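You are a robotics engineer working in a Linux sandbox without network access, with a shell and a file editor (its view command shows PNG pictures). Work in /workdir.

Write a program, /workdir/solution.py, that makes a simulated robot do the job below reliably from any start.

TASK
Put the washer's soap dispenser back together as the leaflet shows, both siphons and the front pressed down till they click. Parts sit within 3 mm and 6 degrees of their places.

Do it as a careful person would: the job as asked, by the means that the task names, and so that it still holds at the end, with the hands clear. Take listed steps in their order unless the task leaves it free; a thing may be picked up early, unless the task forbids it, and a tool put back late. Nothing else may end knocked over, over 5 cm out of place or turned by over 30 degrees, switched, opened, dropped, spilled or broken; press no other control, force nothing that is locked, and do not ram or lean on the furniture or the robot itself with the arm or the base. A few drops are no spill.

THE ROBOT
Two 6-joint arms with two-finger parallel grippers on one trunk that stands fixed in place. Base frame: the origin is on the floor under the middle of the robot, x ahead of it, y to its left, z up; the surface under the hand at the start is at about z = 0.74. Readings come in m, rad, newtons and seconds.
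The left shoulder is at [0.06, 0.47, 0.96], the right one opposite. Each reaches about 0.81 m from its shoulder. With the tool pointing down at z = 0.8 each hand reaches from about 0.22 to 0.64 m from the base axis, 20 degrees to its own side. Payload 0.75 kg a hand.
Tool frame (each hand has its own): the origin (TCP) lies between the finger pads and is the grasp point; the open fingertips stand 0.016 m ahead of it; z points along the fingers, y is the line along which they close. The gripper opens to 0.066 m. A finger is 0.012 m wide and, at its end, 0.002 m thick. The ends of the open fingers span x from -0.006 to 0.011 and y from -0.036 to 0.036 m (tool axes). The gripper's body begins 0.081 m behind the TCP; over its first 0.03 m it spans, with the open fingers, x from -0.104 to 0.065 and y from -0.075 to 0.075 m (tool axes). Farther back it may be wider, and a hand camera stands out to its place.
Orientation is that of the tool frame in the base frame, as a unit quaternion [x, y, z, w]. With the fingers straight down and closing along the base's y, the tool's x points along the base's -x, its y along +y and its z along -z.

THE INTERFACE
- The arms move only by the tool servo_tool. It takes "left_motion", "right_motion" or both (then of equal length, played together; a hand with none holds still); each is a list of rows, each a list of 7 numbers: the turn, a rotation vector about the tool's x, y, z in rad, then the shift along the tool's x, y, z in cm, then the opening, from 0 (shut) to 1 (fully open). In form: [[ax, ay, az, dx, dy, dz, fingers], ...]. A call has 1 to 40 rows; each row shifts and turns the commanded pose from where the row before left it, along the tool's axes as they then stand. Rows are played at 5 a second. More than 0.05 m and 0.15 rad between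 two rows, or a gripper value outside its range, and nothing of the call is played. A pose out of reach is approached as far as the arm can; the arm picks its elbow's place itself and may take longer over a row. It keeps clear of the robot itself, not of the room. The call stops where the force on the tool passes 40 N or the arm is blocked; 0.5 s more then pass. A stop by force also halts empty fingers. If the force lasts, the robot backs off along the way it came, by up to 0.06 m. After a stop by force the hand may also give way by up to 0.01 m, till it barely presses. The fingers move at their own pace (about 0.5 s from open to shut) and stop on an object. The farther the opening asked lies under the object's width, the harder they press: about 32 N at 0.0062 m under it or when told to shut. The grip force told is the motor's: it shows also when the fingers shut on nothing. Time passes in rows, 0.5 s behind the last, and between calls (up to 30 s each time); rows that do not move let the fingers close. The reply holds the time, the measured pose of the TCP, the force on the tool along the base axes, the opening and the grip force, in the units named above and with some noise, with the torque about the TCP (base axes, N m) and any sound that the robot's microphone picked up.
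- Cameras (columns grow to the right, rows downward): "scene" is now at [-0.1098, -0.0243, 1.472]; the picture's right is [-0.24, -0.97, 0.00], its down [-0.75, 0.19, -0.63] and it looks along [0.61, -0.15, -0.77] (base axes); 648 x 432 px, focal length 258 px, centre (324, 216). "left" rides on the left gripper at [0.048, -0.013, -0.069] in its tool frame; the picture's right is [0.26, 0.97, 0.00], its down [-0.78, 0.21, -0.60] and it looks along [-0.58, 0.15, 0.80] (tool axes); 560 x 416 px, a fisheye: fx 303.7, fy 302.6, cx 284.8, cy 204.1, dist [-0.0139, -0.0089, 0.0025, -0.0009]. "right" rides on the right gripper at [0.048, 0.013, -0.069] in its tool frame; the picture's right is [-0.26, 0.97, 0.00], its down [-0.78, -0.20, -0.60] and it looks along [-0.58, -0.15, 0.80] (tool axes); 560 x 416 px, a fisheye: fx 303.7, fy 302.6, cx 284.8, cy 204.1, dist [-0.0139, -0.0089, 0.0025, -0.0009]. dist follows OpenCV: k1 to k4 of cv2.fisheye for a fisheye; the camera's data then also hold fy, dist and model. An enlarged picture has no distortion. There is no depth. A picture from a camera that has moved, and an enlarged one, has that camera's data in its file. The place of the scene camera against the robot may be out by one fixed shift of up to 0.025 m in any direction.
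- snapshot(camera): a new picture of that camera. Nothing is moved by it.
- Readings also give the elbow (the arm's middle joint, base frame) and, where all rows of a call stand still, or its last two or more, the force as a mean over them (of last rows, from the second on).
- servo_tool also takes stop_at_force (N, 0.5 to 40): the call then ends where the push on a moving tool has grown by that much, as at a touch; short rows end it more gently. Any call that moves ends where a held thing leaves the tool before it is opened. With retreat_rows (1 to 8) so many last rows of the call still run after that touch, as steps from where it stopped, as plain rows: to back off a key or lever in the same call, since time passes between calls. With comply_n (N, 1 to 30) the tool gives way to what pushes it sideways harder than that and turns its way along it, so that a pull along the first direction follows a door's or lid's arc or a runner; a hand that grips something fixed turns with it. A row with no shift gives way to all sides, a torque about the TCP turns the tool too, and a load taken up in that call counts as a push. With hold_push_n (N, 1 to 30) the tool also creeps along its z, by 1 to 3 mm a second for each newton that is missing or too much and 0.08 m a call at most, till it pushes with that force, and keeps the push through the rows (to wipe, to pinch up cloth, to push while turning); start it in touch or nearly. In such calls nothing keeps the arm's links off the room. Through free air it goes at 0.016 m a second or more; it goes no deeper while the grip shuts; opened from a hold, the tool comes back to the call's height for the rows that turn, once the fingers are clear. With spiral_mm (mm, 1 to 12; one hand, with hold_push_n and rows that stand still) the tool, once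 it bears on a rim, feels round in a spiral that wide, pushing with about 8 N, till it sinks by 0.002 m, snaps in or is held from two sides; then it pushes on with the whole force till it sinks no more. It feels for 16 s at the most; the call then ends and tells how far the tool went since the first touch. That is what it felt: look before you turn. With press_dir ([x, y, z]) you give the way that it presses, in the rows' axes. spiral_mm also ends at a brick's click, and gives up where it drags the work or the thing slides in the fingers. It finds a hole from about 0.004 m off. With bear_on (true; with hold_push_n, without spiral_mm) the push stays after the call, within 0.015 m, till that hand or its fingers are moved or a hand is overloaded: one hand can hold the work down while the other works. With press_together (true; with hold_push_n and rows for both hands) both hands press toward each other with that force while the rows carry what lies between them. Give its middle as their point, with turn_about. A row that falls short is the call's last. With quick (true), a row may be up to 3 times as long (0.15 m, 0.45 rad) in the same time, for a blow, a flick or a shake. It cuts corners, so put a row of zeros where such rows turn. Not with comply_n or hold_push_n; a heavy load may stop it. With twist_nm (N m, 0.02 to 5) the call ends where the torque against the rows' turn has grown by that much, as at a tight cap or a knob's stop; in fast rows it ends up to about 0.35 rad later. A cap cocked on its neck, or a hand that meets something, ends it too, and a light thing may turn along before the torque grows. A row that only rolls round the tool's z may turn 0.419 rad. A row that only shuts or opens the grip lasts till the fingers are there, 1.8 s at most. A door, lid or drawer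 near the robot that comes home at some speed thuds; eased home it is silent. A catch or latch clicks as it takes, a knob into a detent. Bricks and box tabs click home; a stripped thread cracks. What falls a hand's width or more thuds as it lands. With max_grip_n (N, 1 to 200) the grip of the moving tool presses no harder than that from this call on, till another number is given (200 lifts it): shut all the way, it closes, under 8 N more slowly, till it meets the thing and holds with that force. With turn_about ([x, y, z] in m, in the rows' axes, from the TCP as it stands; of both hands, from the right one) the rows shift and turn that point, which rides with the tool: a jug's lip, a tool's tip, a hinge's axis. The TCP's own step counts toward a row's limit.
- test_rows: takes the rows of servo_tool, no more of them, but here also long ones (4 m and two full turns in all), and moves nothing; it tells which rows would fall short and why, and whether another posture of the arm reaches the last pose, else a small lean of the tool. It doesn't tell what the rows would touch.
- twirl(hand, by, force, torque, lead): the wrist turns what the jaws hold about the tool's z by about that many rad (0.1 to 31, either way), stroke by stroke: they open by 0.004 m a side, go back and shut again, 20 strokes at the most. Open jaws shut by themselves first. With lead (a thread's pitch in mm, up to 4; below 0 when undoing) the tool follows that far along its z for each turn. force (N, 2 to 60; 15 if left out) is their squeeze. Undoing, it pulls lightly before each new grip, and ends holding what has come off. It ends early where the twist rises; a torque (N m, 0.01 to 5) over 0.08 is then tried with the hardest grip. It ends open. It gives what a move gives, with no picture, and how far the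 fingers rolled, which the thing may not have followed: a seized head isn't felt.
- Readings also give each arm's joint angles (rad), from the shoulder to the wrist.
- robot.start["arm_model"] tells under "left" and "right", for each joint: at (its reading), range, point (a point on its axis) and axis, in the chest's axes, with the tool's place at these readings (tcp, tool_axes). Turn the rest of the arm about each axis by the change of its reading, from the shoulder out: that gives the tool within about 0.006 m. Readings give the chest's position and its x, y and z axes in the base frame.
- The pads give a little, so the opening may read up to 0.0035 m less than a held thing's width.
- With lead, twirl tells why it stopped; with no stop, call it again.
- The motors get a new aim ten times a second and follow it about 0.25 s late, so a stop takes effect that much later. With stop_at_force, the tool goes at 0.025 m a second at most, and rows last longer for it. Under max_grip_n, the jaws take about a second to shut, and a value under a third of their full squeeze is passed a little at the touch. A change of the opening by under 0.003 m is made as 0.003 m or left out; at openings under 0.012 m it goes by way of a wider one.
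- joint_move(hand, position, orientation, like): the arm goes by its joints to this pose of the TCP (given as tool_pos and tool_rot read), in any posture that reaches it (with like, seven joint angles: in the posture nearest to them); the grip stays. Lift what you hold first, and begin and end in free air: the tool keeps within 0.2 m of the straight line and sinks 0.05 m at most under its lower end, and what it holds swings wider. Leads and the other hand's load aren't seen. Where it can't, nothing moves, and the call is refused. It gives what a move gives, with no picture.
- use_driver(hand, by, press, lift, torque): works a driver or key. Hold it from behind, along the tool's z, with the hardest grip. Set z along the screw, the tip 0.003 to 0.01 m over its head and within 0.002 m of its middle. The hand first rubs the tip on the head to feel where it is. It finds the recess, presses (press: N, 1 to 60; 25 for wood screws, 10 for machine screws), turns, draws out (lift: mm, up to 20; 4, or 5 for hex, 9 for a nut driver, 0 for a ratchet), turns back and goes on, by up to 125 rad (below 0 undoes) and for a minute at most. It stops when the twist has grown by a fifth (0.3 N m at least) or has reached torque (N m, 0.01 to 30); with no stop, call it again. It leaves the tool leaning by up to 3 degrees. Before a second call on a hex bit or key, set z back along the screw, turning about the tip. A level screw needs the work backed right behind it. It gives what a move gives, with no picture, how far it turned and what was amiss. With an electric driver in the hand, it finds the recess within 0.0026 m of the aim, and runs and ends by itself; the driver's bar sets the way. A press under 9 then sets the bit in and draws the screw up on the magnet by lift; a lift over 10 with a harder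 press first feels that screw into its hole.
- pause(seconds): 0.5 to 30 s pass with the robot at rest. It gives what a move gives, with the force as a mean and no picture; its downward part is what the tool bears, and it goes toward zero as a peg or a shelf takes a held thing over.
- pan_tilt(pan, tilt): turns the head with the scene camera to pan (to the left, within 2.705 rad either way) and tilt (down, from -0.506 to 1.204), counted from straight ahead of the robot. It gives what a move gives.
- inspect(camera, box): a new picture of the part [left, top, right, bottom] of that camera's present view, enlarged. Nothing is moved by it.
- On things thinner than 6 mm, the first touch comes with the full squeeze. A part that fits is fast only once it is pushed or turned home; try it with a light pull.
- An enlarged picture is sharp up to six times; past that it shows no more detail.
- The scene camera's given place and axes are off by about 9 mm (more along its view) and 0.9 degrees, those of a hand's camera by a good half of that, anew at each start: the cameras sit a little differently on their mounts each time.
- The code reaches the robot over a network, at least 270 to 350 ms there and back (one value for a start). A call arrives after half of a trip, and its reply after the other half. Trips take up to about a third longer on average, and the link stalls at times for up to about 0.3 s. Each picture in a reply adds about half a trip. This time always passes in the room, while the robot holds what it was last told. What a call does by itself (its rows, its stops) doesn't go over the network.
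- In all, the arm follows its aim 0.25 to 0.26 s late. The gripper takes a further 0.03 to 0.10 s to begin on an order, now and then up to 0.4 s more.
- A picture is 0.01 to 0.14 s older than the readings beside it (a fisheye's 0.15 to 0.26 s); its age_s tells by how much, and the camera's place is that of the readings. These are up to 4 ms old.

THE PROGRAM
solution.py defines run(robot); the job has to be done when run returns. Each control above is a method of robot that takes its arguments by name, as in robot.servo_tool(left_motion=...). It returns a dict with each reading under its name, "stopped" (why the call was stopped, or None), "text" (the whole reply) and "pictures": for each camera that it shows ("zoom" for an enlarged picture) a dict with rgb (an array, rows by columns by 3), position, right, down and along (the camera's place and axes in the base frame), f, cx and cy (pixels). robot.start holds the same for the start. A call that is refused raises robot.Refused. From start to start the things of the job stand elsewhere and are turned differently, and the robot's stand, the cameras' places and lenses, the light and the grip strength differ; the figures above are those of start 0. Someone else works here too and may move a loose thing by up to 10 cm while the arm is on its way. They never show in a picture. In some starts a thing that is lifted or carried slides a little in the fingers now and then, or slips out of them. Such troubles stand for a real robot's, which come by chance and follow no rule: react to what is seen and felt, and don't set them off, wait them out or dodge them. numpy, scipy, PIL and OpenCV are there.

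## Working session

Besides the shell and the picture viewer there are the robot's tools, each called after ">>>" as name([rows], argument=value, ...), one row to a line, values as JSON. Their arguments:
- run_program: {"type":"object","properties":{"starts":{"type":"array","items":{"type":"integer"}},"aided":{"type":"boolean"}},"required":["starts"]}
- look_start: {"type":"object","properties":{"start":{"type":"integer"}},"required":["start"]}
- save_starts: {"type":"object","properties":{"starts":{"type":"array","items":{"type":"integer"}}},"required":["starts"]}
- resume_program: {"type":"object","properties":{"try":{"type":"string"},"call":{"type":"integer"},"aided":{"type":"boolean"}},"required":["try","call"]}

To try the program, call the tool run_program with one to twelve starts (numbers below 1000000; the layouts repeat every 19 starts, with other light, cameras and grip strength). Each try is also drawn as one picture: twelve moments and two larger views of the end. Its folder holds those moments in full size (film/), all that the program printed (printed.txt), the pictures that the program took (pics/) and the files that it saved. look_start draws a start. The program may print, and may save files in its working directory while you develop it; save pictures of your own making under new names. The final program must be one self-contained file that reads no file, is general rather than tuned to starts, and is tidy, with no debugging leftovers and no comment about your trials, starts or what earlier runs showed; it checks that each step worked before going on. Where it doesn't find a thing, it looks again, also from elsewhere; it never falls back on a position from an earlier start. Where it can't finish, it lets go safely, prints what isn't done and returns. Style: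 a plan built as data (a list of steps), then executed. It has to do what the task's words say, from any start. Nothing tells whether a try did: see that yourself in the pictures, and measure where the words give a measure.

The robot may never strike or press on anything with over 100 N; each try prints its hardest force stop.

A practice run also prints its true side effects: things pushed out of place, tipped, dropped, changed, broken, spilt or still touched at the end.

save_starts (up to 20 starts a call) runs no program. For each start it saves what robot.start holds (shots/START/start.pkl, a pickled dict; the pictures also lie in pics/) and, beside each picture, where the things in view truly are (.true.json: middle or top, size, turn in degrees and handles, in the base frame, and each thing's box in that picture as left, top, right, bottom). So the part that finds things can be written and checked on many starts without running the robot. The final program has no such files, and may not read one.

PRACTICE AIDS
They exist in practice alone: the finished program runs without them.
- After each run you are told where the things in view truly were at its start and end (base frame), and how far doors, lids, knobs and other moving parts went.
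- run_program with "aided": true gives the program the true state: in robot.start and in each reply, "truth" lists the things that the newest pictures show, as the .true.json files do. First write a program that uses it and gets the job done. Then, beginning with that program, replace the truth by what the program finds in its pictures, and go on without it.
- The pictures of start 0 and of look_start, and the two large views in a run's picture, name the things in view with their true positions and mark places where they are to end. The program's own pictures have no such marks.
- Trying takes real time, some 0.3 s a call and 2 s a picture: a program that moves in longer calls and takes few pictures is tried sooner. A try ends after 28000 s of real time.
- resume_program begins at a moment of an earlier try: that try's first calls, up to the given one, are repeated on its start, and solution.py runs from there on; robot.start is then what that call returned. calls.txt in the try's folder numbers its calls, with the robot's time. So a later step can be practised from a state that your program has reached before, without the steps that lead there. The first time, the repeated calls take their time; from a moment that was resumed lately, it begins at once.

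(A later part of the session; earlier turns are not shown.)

```bash
cd /workdir/dev; cat p3*.py p4*.py p6*.py
```

```text
# ---------------------------------------------------------------- pictures

LEAST_TINT = {"yellow": .65, "green": .2, "blue": .2}

# A fitted pose, the share of the shape's edge points that lie on edges, and a score to choose between fits by.
Fit = collections.namedtuple("Fit", "T quality merit")


def tint(rgb, colour):
    """How strongly each pixel has the colour, on a scale on which a clear edge is a step of about 0.3."""
    r, g, b = np.moveaxis(np.log(rgb + 12), -1, 0)
    if colour == "white":
        return 1.5 * b
    if colour == "black":
        return -.1 * (r + g + b)
    if colour == "yellow":
        return .5 * (r + g) - b
    if colour == "green":
        return g - .7 * r - .3 * b
    return .7 * (b - r)


class View:
    """An enlarged (undistorted) picture, with the camera's pose as it was read."""

    def __init__(self, picture):
        self.rgb = np.asarray(picture["rgb"], np.float32)
        self.f, self.centre = picture["f"], np.array([picture["cx"], picture["cy"]]) - .5
        self.size = np.array(self.rgb.shape[1::-1])
        self.camera = camera_pose(picture)
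        self.hidden = (self.rgb.max(2) == 0).astype(np.uint8)
        self._layers = {}

    def project(self, points):
        return self.f * points[..., :2] / np.maximum(points[..., 2:], 1e-3) + self.centre

    def layers(self, colour, blur):
        """Tint, brightness and blueness, smoothed."""
        if (colour, blur) not in self._layers:
            rgb = cv2.GaussianBlur(self.rgb, (0, 0), blur)
            self._layers[colour, blur] = np.dstack([tint(rgb, colour), np.log(rgb.mean(2) + 12), 2.5 * tint(rgb, "blue")])
        return self._layers[colour, blur]

    def cover(self, points, grow=0):
        """Leave out the part of the picture that the points (camera frame) span, grown by so many pixels."""
        outline = cv2.convexHull(np.rint(self.project(points)).astype(np.int32))
        cv2.fillConvexPoly(self.hidden, outline, 1)
        cv2.polylines(self.hidden, [outline], True, 1, 2 * grow + 1)
        self._layers = {}

    def free(self, pixels, margin):
        """Whether each pixel is in the picture and not behind the fingers."""
        if "room" not in self._layers:
            room = np.pad(1 - self.hidden[1:-1, 1:-1], 1)
            self._layers["room"] = cv2.distanceTransform(room, cv2.DIST_L2, 3)
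        u, v = np.clip(np.rint(pixels), 0, self.size - 1).astype(int).T
        return self._layers["room"][v, u] > margin

    def patches(self, colour):
        """A number for each patch of a colour, pixel by pixel, and the patches' middles, the largest first."""
        if (colour, "patches") not in self._layers:
            strength, free = self.layers(colour, 2)[..., 0], self.hidden == 0
            least = np.percentile(strength[free], 70) + .15 if colour == "white" else LEAST_TINT[colour]
            mask = (strength > least + .1) & free
            _, numbers, stats, middles = cv2.connectedComponentsWithStats(cv2.morphologyEx(mask.astype(np.uint8), cv2.MORPH_OPEN, np.ones((5, 5))))
            self._layers[colour, "patches"] = numbers, middles[1:][np.argsort(-stats[1:, cv2.CC_STAT_AREA])]
        return self._layers[colour, "patches"]

    def likeness(self, shape, T, others):
        """A score that compares quite different poses (camera frame): by the edges that are there or missing, and by
        how well the thing fills a patch of its colour."""
        seen, inside = self.evidence(shape, T, others, 1.2), np.zeros_like(self.hidden)
        if seen is None or len(seen[0]) < 12:
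            return -1
        for box in self.project(apply(T, shape.corners)).reshape(-1, 8, 2):
            cv2.fillConvexPoly(inside, cv2.convexHull(np.rint(box).astype(np.int32)), 1)
        inside = (inside > 0) & (self.hidden == 0)
        place, _, signed, tinted, strength, where = seen
        hit = tinted * (strength * np.exp(-.5 * (where / 1.2) ** 2)).max(1)
        _, cell, crowd = np.unique(np.rint(self.project(place) / 3) @ [1, 1j], return_inverse=True, return_counts=True)
        score = np.average(hit, weights=np.where(signed, 1, .3)) + .75 * ((hit - .3) / crowd[cell]).sum() / np.sqrt(inside.sum() + 1)
        numbers = self.patches(shape.colour)[0]
        patch = np.isin(numbers, numbers[inside]) & (numbers > 0)
        return score + 2 * (inside & patch).sum() / max(1, (inside | patch).sum())

    def spot(self, pixel, height):
        """The point at that height that shows at the pixel."""
        eye, ray = self.camera[:3, 3], self.camera[:3, :3] @ np.append((pixel - self.centre) / self.f, 1)
        return eye + ray * (height - eye[2]) / ray[2]

    def edges(self, shape, T, others=(), every=1, margin=3):
        """The shape's edge points in view at pose T (camera frame): place, pixel, normal and whether it has a sign."""
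        place, tangent, inward, signed = shape.edges(inv(T)[:3, 3], every)
        place, tangent, inward = apply(T, place), tangent @ T[:3, :3].T, inward @ T[:3, :3].T
        pixel = self.project(place)
        along = self.project(place + MM * tangent) - pixel
        normal = unit(along) @ [[0, 1], [-1, 0]]
        normal *= np.where(((self.project(place + MM * inward) - pixel) * normal).sum(1) < 0, -1, 1)[:, None]
        keep = (place[:, 2] > .02) & (np.linalg.norm(along, axis=1) * place[:, 2] > .25 * MM * self.f)
        if margin is not None:
            keep &= self.free(pixel, margin)
        for other, at in others:
            back = inv(at)
            keep[keep] = ~other.blocks(apply(back, place[keep]), back[:3, 3], .5 * MM)
        return place[keep], pixel[keep], normal[keep], signed[keep]

    def evidence(self, shape, T, others, blur, every=1):
        """For each edge point of the shape in view: its place, normal and weight, whether it has the shape's
        colour, and the strength (0 to 1) and offsets of the picture's edges along the normal."""
        place, pixel, normal, signed = self.edges(shape, T, others, every, 2 * blur + 1)
        if len(place) < 3:
            return None
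        offsets, tangent, total = np.arange(-9, 10) * blur * .8, normal @ [[0, -1], [1, 0]], 0
        for slide in (-2.5 * blur, 0, 2.5 * blur):
            at = (pixel + slide * tangent)[:, None] + offsets[:, None] * normal[:, None]
            total = total + cv2.remap(self.layers(shape.colour, blur), at.astype(np.float32), None, cv2.INTER_LINEAR,
                                      borderMode=cv2.BORDER_REPLICATE) / 3
        inside = total[:, 12, 0]
        tinted = np.where(signed, inside, np.percentile(inside, 70)) > LEAST_TINT.get(shape.colour, -np.inf)
        slope = total[:, 2:] - total[:, :-2]
        rise = np.where(signed[:, None], slope[..., 0], np.hypot(slope[..., 1], slope[..., 2]))
        left, mid, right = rise[:, :-2], rise[:, 1:-1], rise[:, 2:]
        peak = (mid > left) & (mid >= right) & (mid > 0)
        where = offsets[2:-2] + .4 * blur * np.where(peak, (left - right) / np.minimum(left - 2 * mid + right, -1e-9), 0)
        return place, normal, signed, tinted, peak * mid ** 2 / (mid ** 2 + np.where(signed, .08, .05)[:, None] ** 2), where

    def jacobian(self, place, normal, origin):
        """How far each edge point moves along its normal, for a shift and a turn about the origin."""
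        slope = np.c_[normal, -(normal * place[:, :2]).sum(1) / place[:, 2]] * self.f / place[:, 2:]
        return np.c_[slope, np.cross(place - origin, slope)]

    def fit(self, shape, start, belief, others=(), blurs=(3, 2, 1.2, 1.2), riders=()):
        """Move the shape from its start pose onto the picture's edges. Belief is an information matrix about the
        start; others may hide the shape, and riders are fixed to it."""
        T = start
        for blur in blurs:
            group = [(shape, T)] + [(rider, T @ seat) for rider, seat in riders]
            seen = [self.evidence(*group[k], [*others, *group[:k], *group[k + 1:]], blur, 2 if k else 1) for k in range(len(group))]
            if seen[0] is None or len(seen[0][0]) < 12:
                return Fit(start, 0, -np.inf)
            place, normal, signed, tinted, strength, where = map(np.concatenate, zip(*filter(None, seen)))
            J, so_far, d = self.jacobian(place, normal, T[:3, 3]), gap(start, T), np.zeros(6)
            for width in blur * np.array([2.5, 2, 1.5, 1.1, .8, .6, .6]):
                w = strength * np.exp(-.5 * ((where - (J @ d)[:, None]) / width) ** 2)
                w *= np.where(signed, 1, .5)[:, None] / (w.sum(1, keepdims=True) + .25) / (3 * width) ** 2
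                known = J.T @ (J * w.sum(1)[:, None])
                d = np.linalg.solve(known + belief, J.T @ (w * where).sum(1) - belief @ so_far)
            T = nudge(T, d)
        hit = tinted * (strength * np.exp(-.5 * ((where - (J @ d)[:, None]) / blur) ** 2)).max(1)
        own, whole = (np.average(hit[:n], weights=np.where(signed, 1, .3)[:n]) for n in (len(seen[0][0]), len(hit)))
        return Fit(T, own, (whole - .2) * np.sqrt(len(hit)))

    def find(self, shape, guess, reach, swing, rise=6 * MM, tip=2 * DEG, others=(), riders=(), tries=4, any_pose=False):
        """The best fit within reach (m) and swing (rad, about the vertical) of a guessed pose, whose height and
        tilt are known to about rise and tip. With any_pose its merit is its likeness. All poses are in the base frame."""
        back, eye, middle = inv(self.camera), self.camera[:3, 3], apply(guess, shape.middle)
        others = [(other, back @ T) for other, T in others]
        depth = max(apply(back, middle)[2], .05)
        radius = min(np.linalg.norm(shape.bounds[1] - shape.middle) * self.f / depth, 300)
        cell = 2 * int(np.clip(radius / 40 + .5, 1, 4))
        yaws = np.linspace(-swing, swing, 2 * int(swing * radius / (2.5 * cell) + .5) + 1) if swing * radius > 1.25 * cell else [0]
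        count = int(reach / min(.08 * depth + .01, 28 * cell * depth / self.f)) + 1
        spots = reach * (2 * np.arange(count) + 1 - count) / count
        heights = [-rise, 0, rise] if rise * radius > 3 * cell * depth else [0]
        guesses = [back @ nudge(guess, np.array([x, y, z, 0, 0, yaw])) for x in spots for y in spots for z in heights for yaw in yaws]
        starts = []
        for T in self.search(shape, guesses, 1.15 * reach / count, others, 12 * tries, cell):
            T = self.camera @ T
            ray = apply(T, shape.middle) - eye
            height = np.clip(eye[2] + ray[2], middle[2] + heights[0], middle[2] + heights[-1])
            T = nudge(T, ray * np.clip((height - eye[2]) / ray[2] - 1, -.2, .2))
            apart = [np.linalg.norm(apply(T, shape.bounds) - apply(S, shape.bounds), axis=1).max() for S in starts]
            if len(starts) < tries and min(apart, default=1) * self.f / depth > 1.5 * cell:
                starts.append(T)
        axes = np.kron(np.eye(2), self.camera[:3, :3])
        belief = axes.T @ np.diag(np.array([20 * MM, 20 * MM, rise, tip, tip, 8 * DEG]) ** -2.) @ axes
        blurs = {2: (2, 1.2, 1.2), 4: (3, 2, 1.2, 1.2)}.get(cell, (4, 3, 2, 1.2, 1.2))
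        trials = [(guess, (2, 1.2, 1.2))] * (cell > 2) + [(T, blurs) for T in [guess] + starts]
        fits = [self.fit(shape, back @ T, belief, others, blurs, riders) for T, blurs in trials]
        best = max((fit._replace(merit=self.likeness(shape, fit.T, others)) if any_pose else fit for fit in fits), key=lambda fit: fit.merit)
        return best._replace(T=self.camera @ best.T)

    def search(self, shape, guesses, reach, others=(), keep=3, cell=4):
        """The best few of the guessed poses, each slid across the picture by up to reach (m)."""
        maps, pad = self._edge_maps(shape.colour, cell)
        found = []
        for T in guesses:
            place, pixel, normal, signed = self.edges(shape, T, others, every=3, margin=None)
            middle = apply(T, shape.middle)
            n = int(min(pad // 2, reach * self.f / max(middle[2], .02) / cell + 1))
            spot = np.rint((pixel + .5) / cell - .5).astype(int) + pad
            inside = ((spot >= n) & (spot < np.array(maps.shape[:0:-1]) - n)).all(1)
            if inside.sum() < 8:
                continue
            turn = np.rint(np.arctan2(normal[:, 1], normal[:, 0]) / (np.pi / 8)).astype(int)
            score = np.zeros((2 * n + 1, 2 * n + 1), np.float32)
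            for (u, v), layer in zip(spot[inside], np.where(signed, turn % 16, 16 + turn % 8)[inside]):
                score += maps[layer, v - n:v + n + 1, u - n:u + n + 1]
            score /= np.sqrt(inside.sum())
            for _ in range(2):
                v, u = np.unravel_index(score.argmax(), score.shape)
                shift = np.array([u - n, v - n, 0]) * cell * middle[2] / self.f
                found.append((score[v, u], nudge(T, shift)))
                score[max(v - 2, 0):v + 3, max(u - 2, 0):u + 3] = -np.inf
        found.sort(key=lambda item: -item[0])
        return [T for _, T in found[:keep]]

    def _edge_maps(self, colour, cell):
        """Coarse maps of edge strength: 16 signed directions of the tint, 8 unsigned ones of the brightness."""
        if (colour, "maps", cell) not in self._layers:
            layers = self.layers(colour, .5 * cell)
            dx, dy = (cv2.Sobel(layers, cv2.CV_32F, *order)[::2, ::2] * cell / 10 for order in ((1, 0), (0, 1)))
            size, angle = np.hypot(dx, dy), np.arctan2(dy, dx)
            bluer = size[..., 2] > size[..., 1]
            size[bluer, 1], angle[bluer, 1] = size[bluer, 2], angle[bluer, 2]
            hidden = cv2.dilate(self.hidden, np.ones((2 * cell + 1,) * 2, np.uint8))[::2, ::2] > 0
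            maps, pad = [], 64
            for k in range(24):
                layer, period, scale, weight = (0, 1, .08, 1) if k < 16 else (1, 2, .05, .3)
                aligned = np.exp(-(wrap(period * (angle[..., layer] - k % 16 * np.pi / 8)) / period / .4) ** 2)
                strength = aligned * size[..., layer] ** 2 / (size[..., layer] ** 2 + scale ** 2)
                strength = weight * np.where(hidden, 0, strength - .15).astype(np.float32)
                maps.append(np.pad(cv2.resize(strength, tuple(self.size // cell), interpolation=cv2.INTER_AREA), pad))
            self._layers[colour, "maps", cell] = np.array(maps), pad
        return self._layers[colour, "maps", cell]


def spread(shift, turn):
    """The information matrix of a pose known to about that shift and turn."""
    return np.diag(np.r_[np.ones(3) / shift, np.ones(3) / turn] ** 2)


def camera_pose(picture):
    T = np.eye(4)
    T[:3, :3] = Rotation.from_matrix(np.column_stack([picture[k] for k in ("right", "down", "along")])).as_matrix()
    T[:3, 3] = picture["position"]
    return T


# ---------------------------------------------------------------- arm kinematics

class Chain:
    """Forward and inverse kinematics of one arm, over the six joints that move."""

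    def __init__(self, model, chest):
        self.used = [i for i, (low, high) in enumerate(model["range"]) if high > low]
        self.zero, self.limits, points, axes = (np.array(model[k])[self.used] for k in ("at", "range", "point", "axis"))
        self.points, self.axes = apply(chest, points), unit(axes @ chest[:3, :3].T)
        self.tool = chest @ pose(model["tcp"], Rotation.from_matrix(np.transpose(model["tool_axes"])).as_rotvec())
        self.shoulder = self.points[1]

    def forward(self, q):
        """The tool's pose and its Jacobian (shift of the TCP, then turn)."""
        turns = Rotation.from_rotvec(self.axes * (q - self.zero)[:, None]).as_matrix()
        R, shift, points, axes = np.eye(3), np.zeros(3), [], []
        for turn, point, axis in zip(turns, self.points, self.axes):
            points.append(R @ point + shift)
            axes.append(R @ axis)
            R = R @ turn
            shift = points[-1] - R @ point
        T = np.eye(4)
        T[:3, :3], T[:3, 3] = R @ self.tool[:3, :3], R @ self.tool[:3, 3] + shift
        return T, np.vstack([np.cross(axes, T[:3, 3] - points).T, np.transpose(axes)])

    def inverse(self, T, q):
        """The joint angles near q that reach T, or None."""
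        for _ in range(40):
            now, J = self.forward(q)
            miss = gap(now, T)
            if np.abs(miss).max() < 1e-5:
                return q
            step = J.T @ np.linalg.solve(J @ J.T + 1e-6 * np.eye(6), miss)
            q = q + step * min(1, .3 / np.abs(step).max())
        return None


# ---------------------------------------------------------------- the dispenser (sizes in mm, z = 0 at each thing's foot)

def walls(a, b, thick, z0, z1, radius):
    """Four walls round a rectangle with half sides a and b."""
    return [(-a, a, b - thick, b, z0, z1, radius), (-a, a, -b, thick - b, z0, z1, radius),
            (-a, thick - a, thick - b, b - thick, z0, z1, radius), (a - thick, a, thick - b, b - thick, z0, z1, radius)]


def siphon(colour, half_length):
    return Shape(colour, [(-half_length, half_length, -24, 24, 34.7, 37, .4), (-13.8, 13.8, -3, 3, 37, 56, .9)],
                 [(0, 0, 7, 0, 34.7)], step=1.5)


SHAPES = {
    "tray": Shape("white", [(-125, 125, -60, 60, 0, 4.2, .4), *walls(125, 60, 3, 4.2, 50, .4), (-122, 122, 2, 5, 4.2, 50, .4),
                            (-31.5, -28.5, 5, 57, 4.2, 50, .4), (38.5, 41.5, 5, 57, 4.2, 50, .4),
                            (-125, 111, 60, 64, 40.5, 43.7, .4), (-125, 111, -64, -60, 40.5, 43.7, .4),
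                            *[(x, x + 3, y, y + 3.6, 4.2, 46, .2) for x in (-24.9, -18.1) for y in (-57, -1.6)]],
                  [(5, 31, 3.65, 4.2, 36.3), (78, 31, 3.65, 4.2, 36.3)], step=3),
    "board": Shape("grey", [(-180, 180, -90, 90, 0, 6, .5)], step=4),
    "insert": Shape("yellow", [(-43.5, 43.5, -24.5, 24.5, 0, 30, 3), *walls(43.5, 24.5, 2.7, 30, 37, 0), *walls(43.5, 24.5, 2.7, 37, 40, .9),
                               (-3, 3, -21.8, 21.8, 30.5, 40, .8), (-3, 3, -12.8, 12.8, 40, 64, .9)], step=1.5, corner=6.5, draft=1.7),
    "bleach siphon": siphon("green", 24),
    "softener siphon": siphon("blue", 31),
    "divider": Shape("blue", [(-1.6, 1.6, -26.5, 26.5, 0, 2.5, .5), (-1.6, 1.6, -29, 29, 2.5, 44.4, .5), (-3, 3, -13.8, 13.8, 44.4, 64, .9)], step=1.5),
    "front": Shape("white", [(-5, 13, -80, 80, 0, 80, 3.2), *[(-13, -5, y - 13.2, y + 13.2, 50.5, 53.7, .4) for y in (-43.1, 43.1)],
                            *[(-13, -10.4, y - 13.2, y + 13.2, 27.6, 50.5, .4) for y in (-43.1, 43.1)]], step=4, least=6),
}
```

```bash
cd /workdir/dev; cat p5*.py
```

```text
# ---------------------------------------------------------------- cameras and arms

TIPS = np.array([3.5, 0, 16]) * MM      # the middle between the fingertips, in the tool's frame
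PADS = np.array([3.5, 0, 9]) * MM


class Trouble(Exception):
    """A step did not work; lost names the thing that has to be looked for."""

    def __init__(self, text, lost=None):
        super().__init__(text)
        self.lost = lost


def eased(length, turn, speed):
    """How much of a move (m, rad) is done after each row, for a soft start and stop."""
    t = np.linspace(0, 1, int(7.5 * max(length, turn / 4) / speed) + 3)[1:]
    return t * t * (3 - 2 * t)


def enlarge(robot, name, camera, points, widest=np.inf):
    """An enlarged picture of the points from the camera at that pose, at most widest (rad) to each side."""
    lens, seen = robot.start["pictures"][name], apply(inv(camera), points)
    size = np.array(lens["rgb"].shape[1::-1])
    if lens.get("model") == "fisheye":
        off_axis = unit(seen[:, :2]) * np.arctan2(np.hypot(*seen[:, :2].T), seen[:, 2])[:, None]
        aspect = np.ones(2)
    else:
        off_axis, aspect = seen[:, :2] / seen[:, 2:], size / size[1]
    pixels = np.clip(lens["f"] * off_axis + [lens["cx"], lens["cy"]], 0, size)
    half = np.clip((np.ptp(pixels, axis=0) / 2 / aspect).max(), size[1] / 12, min(widest * lens["f"], size[1] / 2)) * aspect
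    middle = np.clip((pixels.min(0) + pixels.max(0)) / 2, half, size - half)
    return robot.inspect(camera=name, box=np.r_[middle - half, middle + half].astype(int).tolist())["pictures"]["zoom"]


def straighten(picture):
    """A whole fisheye picture, redrawn without its distortion."""
    f, cx, cy = 340, 430, 340
    x, y = np.meshgrid((np.arange(2 * cx) + .5 - cx) / f, (np.arange(2 * cy) + .5 - cy) / f)
    angle = np.arctan(np.hypot(x, y))
    scale = angle * np.polyval([*picture["dist"][::-1], 1], angle ** 2) / np.hypot(x, y)
    u, v = picture["cx"] - .5 + picture["f"] * scale * x, picture["cy"] - .5 + picture["fy"] * scale * y
    rgb = cv2.remap(picture["rgb"], u.astype(np.float32), v.astype(np.float32), cv2.INTER_CUBIC, borderMode=cv2.BORDER_REPLICATE)
    inside = (u > 0) & (v > 0) & (u < picture["rgb"].shape[1] - 1) & (v < picture["rgb"].shape[0] - 1)
    return {**picture, "rgb": np.maximum(rgb, 1) * inside[..., None], "f": f, "cx": cx, "cy": cy}


class Head:
    """The scene camera, turned to the table."""

    def __init__(self, robot):
        self.robot, self.shift = robot, np.zeros(3)
        robot.pan_tilt(pan=-.1, tilt=.95)
        self.camera = camera_pose(robot.snapshot(camera="scene")["pictures"]["scene"])

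    def look(self, points):
        view = View(enlarge(self.robot, "scene", nudge(self.camera, self.shift), points))
        view.camera = nudge(view.camera, self.shift)
        return view


class Arm:
    """Moves one soft arm to true poses, and looks through its hand's camera."""

    BAND = np.array([2.5, 9.5, 7, 1.6, 1.2, 4.2]) * 1e-3        # rad that a joint stays behind, by its friction
    STIFFNESS = np.array([43, 265, 227, 10, 37, 10.])           # N m / rad
    FULL_WIDTH = 0.066
    LEAST_BEND = 0.34                                           # rad at the elbow and the wrist
    NEAREST = 0.21                                              # m from the base axis; nearer, the hand meets the trunk

    def __init__(self, robot, side):
        start = robot.start
        self.robot, self.side = robot, side
        self.chain = Chain(start["arm_model"][side], pose(start["chest position"], rotvec(np.transpose(start["chest axes"]))))
        self.clicked = False
        self._note(start)
        self._forget_lead()
        self.opening = min(1., self.width / self.FULL_WIDTH)
        self.bias = np.zeros(6)
        self.sureness = 0.
        self.eye = self.mount = inv(self.read) @ camera_pose(start["pictures"][side])

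    @property
    def tool(self):
        """The true pose of the tool, as far as it is known."""
        return nudge(self.read, self.bias)

    @property
    def goal_pose(self):
        """The true pose that the tool was last sent to."""
        return nudge(self.chain.forward(self.goal)[0], self.bias)

    def _note(self, reply):
        self.width, self.force = reply[self.side + "_width"], np.array(reply[self.side + "_contact_force"])
        self.q = np.array(reply[self.side + "_joint angles"])[self.chain.used]
        self._refine(pose(reply[self.side + "_tool_pos"], Rotation.from_quat(reply[self.side + "_tool_rot"]).as_rotvec()))

    def _refine(self, read):
        """Correct the joint angles by the finer reading of the tool's pose."""
        T, J = self.chain.forward(self.q)
        weighted = J.T * np.repeat([10, .25], 3)
        self.q = self.q + np.linalg.solve(weighted @ J + np.eye(6), weighted @ gap(T, read))
        self.read = self.chain.forward(self.q)[0]

    def _forget_lead(self):
        self.aim, self.goal, self.sag, self.way = self.read, self.q, np.zeros(6), np.zeros(6)

    def joints(self, T, near):
        """The joint angles near the given ones for a true pose, or None where it is out of reach."""
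        q = self.chain.inverse(nudge(T, -self.bias), near)
        return q if q is not None and self._margin(q) > 0 else None

    def _margin(self, q):
        low, high = self.chain.limits.T
        return min(min(q[2], q[4]) - self.LEAST_BEND, 2 * min((q - low).min(), (high - q).min()) - .06)

    def posture(self, T):
        """The usual joint angles for a true pose, or None."""
        bearing = np.arctan2(*(T[:3, 3] - self.chain.shoulder)[1::-1])
        q = self.chain.inverse(nudge(T, -self.bias), np.array([bearing, .2, 1.4, 0, 1.5, wrap(bearing - yaw_of(T @ DOWN))]))
        return None if q is None or np.hypot(*T[:2, 3]) < self.NEAREST else wrap(q)

    def room(self, T):
        """How far (rad) the joints stay from their limits at a true pose; below 0 where it is out of reach."""
        q = self.posture(T)
        return -1 if q is None else self._margin(q)

    def path(self, goal, speed=.12, q=None):
        """Joint angles row by row along an eased straight line, turning whichever way the wrist allows; or None."""
        first = self.q if q is None else q
        start = nudge(self.chain.forward(first)[0], self.bias)
        swing, shift = yaw_of(goal @ inv(start)), goal[:3, 3] - start[:3, 3]
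        for yaw in (swing, swing - 2 * np.pi * np.sign(swing)):
            lean = rotvec(flat(0, 0, 0, -yaw) @ goal @ inv(start))
            rows = [first]
            for s in eased(np.linalg.norm(shift), abs(yaw) + np.linalg.norm(lean), speed):
                T = nudge(nudge(start, np.r_[s * shift, s * lean]), np.r_[0, 0, 0, 0, 0, s * yaw])
                rows.append(self.joints(T, rows[-1]))
                if rows[-1] is None:
                    break
            else:
                return rows
        return None

    def sweep(self, goal, speed):
        """Joint angles row by row, all joints turning evenly, but with the tool never below the straight line; or None."""
        if self.room(goal) < 0:
            return None
        rows, turn, shift = [self.q], self.posture(goal) - self.q, gap(self.tool, goal)[:3]
        for s in eased(np.linalg.norm(shift), np.linalg.norm(turn), speed):
            T = self.chain.forward(self.q + s * turn)[0]
            q = self.chain.inverse(lifted(T, max(0, self.read[2, 3] + s * shift[2] - T[2, 3])), self.q + s * turn)
            if q is None:
                return None
            rows.append(q)
        return rows

    def _play(self, poses):
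        """Command the tool through the poses, one a row or more, and let it come to rest."""
        rows = []
        for goal in poses:
            d = gap(self.aim, goal)
            parts = int(max(np.linalg.norm(d[:3]) / .045, np.linalg.norm(d[3:]) / .14)) + 1
            for _ in range(parts):
                shift, turn = d.reshape(2, 3) @ self.aim[:3, :3] / parts
                rows.append([*turn, *(100 * shift), self.opening])
                self.aim = nudge(self.aim, d / parts)
        rows += [[0] * 6 + [self.opening]] * 2
        for at in range(0, len(rows), 40):
            reply = self.robot.servo_tool(**{self.side + "_motion": np.array(rows[at:at + 40]).tolist()})
            self._note(reply)
            self.clicked |= any(sound in reply["text"].lower() for sound in ("click", "snap"))
            if reply["stopped"]:
                self._forget_lead()
                raise Trouble("the %s hand was stopped: %s" % (self.side, reply["stopped"]))

    def _route(self, goal, speed, q=None):
        rows = self.path(goal, speed, q)
        if rows is None:
            raise Trouble("the %s hand cannot reach there" % self.side)
        return rows

    def _led(self, q):
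        """The command that leads each joint by its sag and its friction; the shoulder's grows with the reach."""
        reach = np.hypot(*(self.chain.forward(q)[0][:3, 3] - self.chain.shoulder)[:2])
        return self.chain.forward(q + self.sag + self.way * self.BAND * [1, reach / .38, 1, 1, 1, 1])[0]

    def _follow(self, *legs):
        """Go through lists of joint angles."""
        poses = []
        for rows in legs:
            for before, q in zip(rows, rows[1:]):
                self.way = np.where(np.abs(q - before) * (len(rows) - 1) > .2 * self.BAND, np.sign(q - before), self.way)
                poses.append(self._led(q))
        self.goal = legs[-1][-1]
        self._play(poses)

    def move(self, goal, speed=.12):
        """Go to a true pose, in a straight line if the joints allow."""
        self._follow(self.path(goal, speed) or self.sweep(goal, speed) or self._route(goal, speed))

    def settle(self, goal, within=MM, point=(0, 0, 0)):
        """Come down to a pose, each joint always from the same side so that its friction repeats, and correct
        until the point (tool frame) is that near the vertical through its goal."""
        sag, high = self.sag, False
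        for attempt in range(5):
            there = self._route(lifted(goal, 10 * MM), .12)
            down = self._route(goal, .03, there[-1])
            back = down[0] - np.where(down[-1] - down[0] < -.2 * self.BAND, -1, 1) * (self.BAND / 2 + 3e-3)
            self._follow(there, [down[0], back, back], [back, down[0]], down)
            miss, turn = apply(goal, point) - apply(self.tool, point), np.linalg.norm(gap(self.tool, goal)[3:])
            if miss[2] < (-5 if high else -12) * MM:
                self.sag = sag
                raise Trouble("something is under the %s hand" % self.side)
            high = miss[2] < -5 * MM
            learnt = (self.goal - self.q) * np.clip(np.linalg.norm(miss) / (3 * MM) + turn / DEG, .4, 1)
            self.sag, self.goal = self.sag + learnt, self.goal - learnt
            if np.hypot(*miss[:2]) < within * (1 + attempt / 8) and abs(miss[2]) < max(1.5 * MM, within) and turn < .5 * DEG + 4 * within:
                return

    def shift(self, by, speed=.02):
        """Go on from the last goal without turning. Returns how far the hand stays short of the new one."""
        goal = nudge(self.goal_pose, np.asarray(by))
        self._follow(self._route(goal, speed, self.goal))
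        return goal[:3, 3] - self.tool[:3, 3]

    def _bear(self, newtons, q, trim=0):
        """Lead the joints from the angles q by the torques that push the pads straight down with that force."""
        T, J = self.chain.forward(q)
        give = newtons * J.T @ np.r_[0, 0, -1, np.cross(T[:3, :3] @ PADS, [0, 0, -1])] / self.STIFFNESS
        self.way, self.goal = np.clip(give / self.BAND, -1, 1), q
        d = gap(self.aim, self._led(q + give + trim))
        count = int(np.linalg.norm(d[:3]) / (3 * MM)) + 1
        self._play([nudge(self.aim, d * (k + 1) / count) for k in range(count)])

    def press(self, most, deepest):
        """Push down harder and harder, keeping the hand from turning, until it clicks, the force is most (N)
        or the hand has sunk by deepest (m); then let up."""
        start, q, trim = self.read, self.q, np.zeros(6)
        for newtons in np.arange(4, most + 1, 2):
            last = self.clicked
            self._bear(newtons, q, trim)
            sunk = start[2, 3] - self.read[2, 3]
            q = q + np.linalg.solve(self.chain.forward(q)[1], gap(self.chain.forward(q)[0], lifted(start, -sunk)))
            trim[3:] += .8 * (q - self.q)[3:]
            if last or sunk > deepest or self.force[2] > 35:
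                break
        self._bear(0, self.q)

    def grip(self, width):
        self.opening = min(1., width / self.FULL_WIDTH)
        self._play([self.aim] * 2)

    def look(self, points=None):
        """A picture of the points, or of all that the camera sees, with the fingers marked as hidden."""
        if points is None:
            view = View(straighten(self.robot.snapshot(camera=self.side)["pictures"][self.side]))
        else:
            view = View(enlarge(self.robot, self.side, self.tool @ self.eye, points, .6))
        self._refine(view.camera @ inv(self.mount))
        view.camera = self.tool @ self.eye
        for hull in Fingers(self.width).hulls(1.2 * MM):
            view.cover(apply(inv(self.eye), hull))
        return view

    def level(self, seen, yaw=None):
        """Learn how the hand truly leans from the seen pose of a thing that stands upright. Returns that pose put right."""
        before = self.tool
        self.bias = self.bias + np.r_[0, 0, 0, rotvec(flat(0, 0, 0, yaw_of(seen) if yaw is None else yaw) @ inv(seen))]
        return self.tool @ inv(before) @ seen

    def find_fingers(self):
        """Measure where the camera sits against the fingertips."""
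        fingers = Fingers(self.width)
        tips = np.vstack([fingers.ring(side, z, 22 * MM) for side in (1, -1) for z in (16 * MM, 0)])
        view = View(enlarge(self.robot, self.side, self.eye, tips, .62))
        guesses = [inv(self.eye) @ pose((0, 0, z)) for z in np.arange(-16, 17, 4) * MM]
        fits = [view.fit(fingers, T, spread(5 * MM, .3 * DEG), blurs=(4, 3, 2, 1.2)) for T in view.search(fingers, guesses, 22 * MM, keep=12)]
        best = max(fits, key=lambda fit: fit.merit)
        if best.quality > max(.55, self.sureness):
            self.eye, self.sureness = inv(best.T), best.quality
```

```bash
cd /workdir/dev; sed -n 1,340p p7*.py
```

```text
class Part:
    """How a part is held and where it belongs. Lengths in mm, angles in degrees."""

    def __init__(self, seat, tab, thick, tips, lean, way, within, spots, clicks=False, turns=(0, 180), edge_on=False):
        self.seat = pose(np.array(seat) * MM)               # in the tray's frame
        self.tab = flat(tab[0] * MM, 0, 0, tab[1] * DEG)    # the fingers close along its y
        self.thick, self.tips = thick * MM, tips * MM       # what lies between the pads, and the height of the fingertips
        self.lean = lean * DEG                              # the best lean of the hand
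        self.way = np.array(way) * MM                       # the way in, counted from the seat; it begins in free air
        self.within = within * MM                           # how exactly it has to begin
        self.clicks, self.turns = clicks, np.array(turns) * DEG
        self.edge_on = edge_on                              # the holding hand sees too little of it, so the other one watches
        # Where else to take it once it has toppled: a point, the axis that the fingers close along, what lies between them.
        self.spots = [(pose(np.array(point) * MM, ACROSS[axis]), span * MM) for point, axis, span in spots]

    def gap(self, A, B):
        """The gap between two poses of the part, whichever way round it is."""
        return min((gap(A @ flat(0, 0, 0, turn), B) for turn in self.turns), key=lambda miss: np.linalg.norm(miss[3:]))


def straight(*heights):
    return [(0, 0, z) for z in heights]


ACROSS = {"x": (0, 0, np.pi / 2), "y": (0, 0, 0), "z": (np.pi / 2, 0, 0)}
BY_THE_BODY = ([((x, 0, z), "y", 45) for x in (-28, 0, 28) for z in (9, 20)]
               + [((x, y, 20), "z", 40) for x in (-30, 30) for y in (-19, 19)] + [((x, 0, 20), "z", 40) for x in (-38, 38)])
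BY_THE_STEM = [((0, 0, z), axis, 14) for z in (9, 17) for axis in "xy"]
BY_THE_EDGES = [((0, 0, z), "y", 58) for z in (12, 22)] + [((0, y, 16), "x", 3.2) for y in (-21, 0, 21)]
BY_A_HOOK = [((-12, y, 45), "y", 26.4) for y in (-43.1, 43.1)]

# The front goes down outside the wall, comes up against it, and feels from side to side for its hooks to drop in.
HOOK_ON = [(4, 0, 53), (4, 0, 39), (-2, 0, 27), (-2.5, 0, 18), (-3, 2.5, 17.5), (-3.5, -2.5, 17), (-3.5, 0, 16), (-3.5, 0, 8), (-3.5, 0, 0)]

PARTS = {
    "insert": Part((-76.75, 31, 4.2), (0, 90), 6, 41, -20, straight(49, 37, 25, 12, 0), 1.3, BY_THE_BODY),
    "bleach siphon": Part((5, 31, 7), (0, 0), 6, 39, -15, straight(32.5, 22, 11, 0), .9, BY_THE_STEM, clicks=True),
    "softener siphon": Part((78, 31, 7), (0, 0), 6, 39, -15, straight(32.5, 22, 11, 0), .9, BY_THE_STEM, clicks=True),
    "divider": Part((-20, -27.5, 4.2), (0, 0), 27.6, 46.5, -15, straight(49, 37, 25, 12, 0), 1.1, BY_THE_EDGES),
    "front": Part((130.3, 0, 0), (4, 90), 18, 59, 0, HOOK_ON, 1.3, BY_A_HOOK, clicks=True, turns=(0,), edge_on=True),
}


# ---------------------------------------------------------------- the job

TABLE = 0.74
CLEAR = TABLE + .108                # a height that is clear of everything on the table
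GAPE = 18 * MM                      # how much wider than a thing the fingers open to take it
FEEL = [(0, 0), (1.5, 0), (0, 1.5), (-1.5, 0), (0, -1.5), (3, 0), (0, 3), (-3, 0), (0, -3), (3, 0), (0, 0)]     # mm
PARK = {"left": flat(.42, .33, 1.02, 0) @ DOWN, "right": flat(.42, -.38, 1.02, 0) @ DOWN}
MEETING = (.38, -.02, .97)          # where one hand passes a part to the other
UP = np.array([0, 0, 1.])
SOMEWHAT_LIKE, VERY_LIKE = 1.5, 2.1  # likenesses that are worth a closer look, and that end a search

# A way to take a thing: the tool's pose and the direction that it comes from, both in the thing's frame.
Grip = collections.namedtuple("Grip", "arm hold up thick by_tab")


def pinch(height, yaw=0.0, lean=0.0):
    """The tool's pose with its pads round the z axis and its fingertips down to that height."""
    tips = (-7 * MM * np.sin(lean), 0, height + 4.8 * MM * abs(np.sin(lean)))
    return flat(0, 0, 0, yaw) @ pose(tips) @ DOWN @ pose(turn=(0, lean, 0)) @ pose(-TIPS)


def opening(thick):
    return min(thick + GAPE, Arm.FULL_WIDTH)


def box_round(middle, reach):
    """The corners of a flat box on the table."""
    return np.array([(middle[0] + x, middle[1] + y, TABLE + z) for x in (-reach[0], reach[0]) for y in (-reach[1], reach[1]) for z in (0, .06)])


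def lying(name):
    """Turns that topple a part, spread over the ways in which it can lie."""
    if name == "front":
        return [pose(turn=(0, side * np.pi / 2, 0)) for side in (1, -1)]
    return [pose(turn=(0, tilt, 0)) @ flat(0, 0, 0, yaw) for tilt in np.array([25, 47, 67, 90, 115, 143, 170]) * DEG
            for yaw in np.linspace(0, np.pi, 2 * int(3.6 * np.sin(tilt) + .5), endpoint=False)]


def best(options):
    return max(options, key=lambda option: option[0], default=(None, None))[1]


class Job:
    """What is known of the table, and the steps of the plan."""

    def __init__(self, robot):
        self.left, self.right, self.head = Arm(robot, "left"), Arm(robot, "right"), Head(robot)
        self.where = {}     # the pose of each thing, as last seen
        self.board = None   # and of the draining board
        self.seated = []    # the parts that are in the tray
        self.load = None    # the part in a hand
        self.grip = None    # how it was taken
        self.held = None    # its pose in the tool's frame
        self.picked = None  # its pose where it was picked up
        self.failed = []    # the tool's poses at which taking a part has not worked

    def other_arm(self, arm):
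        return self.left if arm is self.right else self.right

    def carries(self, arm):
        return bool(self.load) and arm is self.grip.arm

    def loose(self):
        return [name for name in PARTS if name not in self.seated + [self.load]]

    # ---- looking

    def others(self, name):
        """The things that may hide the named one or be in the way."""
        return [(SHAPES[other], T) for other, T in self.where.items() if other not in [name] + self.seated * (name == "tray")]

    def riders(self, name):
        return [(SHAPES[part], PARTS[part].seat) for part in self.seated if name == "tray"]

    def found(self, name, T):
        self.where[name] = T
        if name == "tray":
            self.where.update({part: T @ PARTS[part].seat for part in self.seated})

    def upright(self, view, name, middle, reach):
        """The best fit of a thing that stands within reach of a spot, turned any way."""
        shape = SHAPES[name]
        if name == "tray":
            return view.find(shape, flat(*middle, TABLE, 0), reach, np.pi, rise=.03, tip=DEG, riders=self.riders(name), tries=6)
        return max((view.find(shape, flat(*middle, TABLE + 4 * MM, yaw), reach, np.pi / 2, 5 * MM, (4 if name == "insert" else 1) * DEG,
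                              [(SHAPES["tray"], self.where["tray"])], tries=6)
                    for yaw in (np.pi / 2, -np.pi / 2)[:3 - len(PARTS[name].turns)]), key=lambda fit: fit.merit)

    def refit(self, view, name, T, swing=6 * DEG, tip=3 * DEG, reach=25 * MM, tries=4):
        return view.find(SHAPES[name], T, reach, swing, 14 * MM, tip, [(SHAPES["tray"], self.where["tray"])], tries=tries, any_pose=True)

    def scan(self, view, name, middle, reach):
        """The likeliest few ways in which a part stands or lies within reach of a spot."""
        shape = SHAPES[name]
        fits = [self.refit(view, name, self.upright(view, name, middle, reach).T)]
        pixels = [pixel for pixel in view.patches(shape.colour)[1] if np.abs(view.spot(pixel, TABLE)[:2] - middle).max() < reach + .05]
        for pixel, turn in itertools.product(pixels[:2], lying(name)):
            spot = view.spot(pixel, TABLE + 6 * MM - shape.bottom(turn @ pose(-shape.middle)))
            near, tries = (50 * MM, 6) if name == "front" else (20 * MM, 2)
            fits.append(self.refit(view, name, pose(spot) @ turn @ pose(-shape.middle), np.pi, 10 * DEG, near, tries))
        kept = []
        for fit in sorted(fits, key=lambda fit: -fit.merit):
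            if all(np.linalg.norm(PARTS[name].gap(other.T, fit.T) / np.repeat([.04, 12 * DEG], 3)) > 1 for other in kept):
                kept.append(fit)
        return kept[:5]

    def cover_others(self, view, name):
        """Leave out of a picture the other things of the same colour."""
        for other, T in self.where.items():
            if other != name and SHAPES[other].colour == SHAPES[name].colour:
                fit = view.find(SHAPES[other], T, 30 * MM, 6 * DEG, 12 * MM, 3 * DEG, self.others(other), self.riders(other))
                view.cover(apply(inv(view.camera) @ (fit.T if fit.quality > .45 else T), SHAPES[other].corners), 4)
        return view

    def look_down(self, spot, height):
        """A picture of a spot from above, by a free hand; None if none gets there."""
        options = []
        for arm, yaw, lean in itertools.product((self.right, self.left), np.arange(-3, 4) * 30 * DEG, (0, 20 * DEG, 40 * DEG)):
            T = flat(*spot, TABLE, yaw) @ DOWN @ pose(turn=(0, -lean, 0)) @ pose((-height / 8, 0, -height / np.cos(lean / 2)))
            if not self.carries(arm) and arm.room(T) > 0:
                options.append((min(arm.room(T), .3) - .5 * lean - .1 * abs(yaw) + .1 * (arm is self.right), (arm, T)))
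        if options:
            arm, T = best(options)
            arm.grip(Arm.FULL_WIDTH)
            arm.move(T)
            view = arm.look()
            self.park(arm)
            return view

    def views(self, name):
        """Pictures to look for a thing in, each with the middle and the reach of what it covers."""
        if name in self.where:
            spot = self.where[name][:2, 3]
            yield self.head.look(box_round(spot, .15 + SHAPES[name].bounds[1, [0, 0]] / 2)), spot, .15
        for spot in ((.42, -.3), (.42, 0), (.42, .3)):
            yield self.head.look(box_round(spot, (.24, .24))), spot, .22
        for spot in itertools.product((.28, .48), (-.35, -.1, .15)):
            yield self.look_down(spot, .22), spot, .14

    def second_look(self, first, name, fits):
        """Tell from two pictures together how a part lies. Returns the poses that may be right, each with its likeness."""
        shape, options = SHAPES[name], []
        spot = apply(fits[0].T, shape.middle)[:2]
        second = self.cover_others(self.look_down(spot, .11 + 1.3 * shape.bounds[1, 1]) or first, name)
        poses = [fit.T for fit in fits + self.scan(second, name, spot, .09)]
        poses += [nudge(T @ pose(shape.middle), np.r_[0, 0, 0, 0, 0, np.pi]) @ pose(-shape.middle) for T in poses if tilt_of(T) > 25 * DEG]
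        for T in poses:
            a, b = (self.refit(view, name, T) for view in (first, second))
            likeness = (a.merit + b.merit - np.linalg.norm(gap(a.T, b.T)[3:])) / 2 + .15 * (tilt_of(b.T) < 10 * DEG)
            if b.quality > .45 and likeness > SOMEWHAT_LIKE:
                options.append((likeness, b.T))
        return options

    def search(self, name):
        """Look for a thing from one place after another."""
        options = []
        for view, spot, reach in self.views(name):
            if view and name == "tray":
                fit = self.upright(view, name, spot, reach)
                if fit.quality > .5:
                    return self.found(name, fit.T)
            elif view:
                fits = self.scan(self.cover_others(view, name), name, spot, reach)
                if fits[0].merit > SOMEWHAT_LIKE:
                    options += self.second_look(view, name, fits)
                if any(likeness > VERY_LIKE for likeness, _ in options):
                    break
        if not options:
            raise Trouble("the %s is not in sight" % name, name)
        self.found(name, best(options))

    def survey(self):
        """Find everything with the scene camera."""
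        fit = self.upright(self.head.look(box_round((.41, .12), (.19, .24))), "tray", (.42, .14), .13)
        self.found("tray", fit.T) if fit.quality > .55 else self.search("tray")
        tray = self.where["tray"]
        self.head.shift[2] += TABLE - tray[2, 3]
        self.found("tray", flat(*tray[:2, 3], TABLE, yaw_of(tray)))
        view = self.head.look(box_round((.4, -.27), (.18, .29)))
        self.board = view.find(SHAPES["board"], flat(.4, -.27, TABLE, -np.pi / 2), .12, .4, tip=DEG).T
        for name in PARTS:
            fit = self.upright(view, name, (.4, -.13 if name == "insert" else -.3), .2)
            self.found(name, fit.T) if fit.quality > .5 else self.search(name)
            view.cover(apply(inv(view.camera) @ self.where[name], SHAPES[name].corners), 2)

    def align_head(self, offset):
        """A hand has found a part that far from where the scene camera put it: the same goes for the others."""
        if np.linalg.norm(offset) < 40 * MM:
            self.head.shift, self.board = self.head.shift + offset, nudge(self.board, offset)
            self.where.update({name: nudge(self.where[name], offset) for name in self.loose()})

    def find_near(self, view, name, reach, tip=None):
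        """Find a thing in a hand's picture within reach of where it was last seen, unless it shows better farther off."""
        shape, guess, beside = SHAPES[name], self.where[name], (self.others(name), self.riders(name))
        fit = view.find(shape, guess, reach, min(8 * DEG, 4 * reach), min(reach / 2, 12 * MM), tip or min(4 * DEG, 2.6 * reach),
                        *beside, tries=8 if reach > 20 * MM else 4)
        if fit.quality < .55:
            far = view.find(shape, guess, .1, 30 * DEG, 8 * MM, 2 * DEG, *beside)
            fit = far if far.merit > 1.25 * fit.merit else fit
        if fit.quality < (.3 if name == "tray" else .4) or np.abs(gap(guess, fit.T)[:3]).max() > 1.3 * reach + 10 * MM:
            raise Trouble("the %s is not where it was" % name, name)
        return fit.T

    def see(self, arm, name, reach, tip=None):
        """Take a picture of a thing with a hand's camera and find it there."""
        points = apply(self.where[name], [c + d * reach for c in SHAPES[name].corners for d in (-1, 1)])
        return self.find_near(arm.look(None if name == "tray" else points), name, reach, tip)

    # ---- moving

    def over(self, arm, T):
        """The pose raised until the fingers and what they hold are clear of everything."""
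        lowest = min(apply(T, TIPS)[2], SHAPES[self.load].bottom(T @ self.held) if self.carries(arm) else np.inf)
        return lifted(T, max(0, CLEAR - lowest))

    def rise(self, arm):
        goal = self.over(arm, arm.tool)
        if goal[2, 3] > arm.tool[2, 3] + 5 * MM:
            arm.move(goal, .06)

    def before(self, name, grip, spare):
        """The tool's pose for a grip, drawn back until the fingertips are that far from the thing."""
        depth = (SHAPES[name].corners @ grip.up).max() - apply(grip.hold, TIPS) @ grip.up
        return self.where[name] @ pose(grip.up * (depth + spare)) @ grip.hold

    def vantage(self, name, grip):
        """The tool's pose for a first look at a part, on the way to a grip."""
        return self.over(grip.arm, self.before(name, grip, 42 * MM))

    def take(self, name, grip):
        """Come up to a thing, led by the hand's camera, and shut the fingers on it. Returns its pose in the hand."""
        arm, side = grip.arm, grip.arm.side
        arm.grip(opening(grip.thick))
        try:
            for _ in range(4):
                arm.settle(self.before(name, grip, 5 * MM), .8 * MM, PADS)
                self.found(name, self.see(arm, name, 10 * MM))
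                up, to_go = self.where[name][:3, :3] @ grip.up, gap(arm.tool, self.where[name] @ grip.hold)[:3]
                if np.linalg.norm(np.cross(to_go, up)) < 1.5 * MM:
                    break
            arm.shift(up * (to_go @ up))
        except Trouble as trouble:
            raise Trouble(str(trouble), name)
        self.found(name, self.see(arm, name, 5 * MM))
        if np.linalg.norm(gap(arm.tool, self.where[name] @ grip.hold)[:3]) > 6 * MM:
            raise Trouble("the %s hand has not got round the %s" % (side, name))
        held = inv(arm.tool) @ self.where[name]
        arm.grip(0)
        if abs(arm.width - grip.thick) > 2.2 * MM + .06 * grip.thick:
            raise Trouble("the %s hand has missed the %s" % (side, name), name)
        return held

    def let_go(self, arm):
        arm.grip(arm.width + 15 * MM)
        if self.carries(arm):
            self.load = None
        self.rise(arm)

    def park(self, arm):
        """Move a hand out of the way, opening it first unless it carries a part."""
        if arm.opening == 0 and not self.carries(arm):
            self.let_go(arm)
        self.rise(arm)
        if np.linalg.norm(gap(arm.tool, PARK[arm.side])[:3]) > .03:
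            arm.move(PARK[arm.side])

    def clear_away(self):
        for arm in sorted((self.left, self.right), key=self.carries):
            self.park(arm)

    def get_ready(self):
        """Park the hands and find the fingers in their cameras, if need be against another background."""
        self.clear_away()
        for arm in (self.left, self.right):
            arm.find_fingers()
            for back in (.13, .18):
                if arm.sureness < .72:
                    arm.move(nudge(PARK[arm.side], np.array([-back, 0, -back / 2])))
                    arm.find_fingers()
            if not arm.sureness:
                raise Trouble("the %s hand's fingers are not seen" % arm.side)
        self.clear_away()

    def recover(self, trouble):
        """Back off after a trouble, and find again what has gone."""
        lost = [trouble.lost]
        if self.load:
            arm, name = self.grip.arm, self.load
            arm.grip(0)
            if arm.clicked and PARTS[name].clicks:
                self.load = None
                self.seated.append(name)
            elif arm.width < 2 * MM:
                self.where[name], self.load, lost = arm.tool @ self.held, None, lost + [name]
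        self.clear_away()
```

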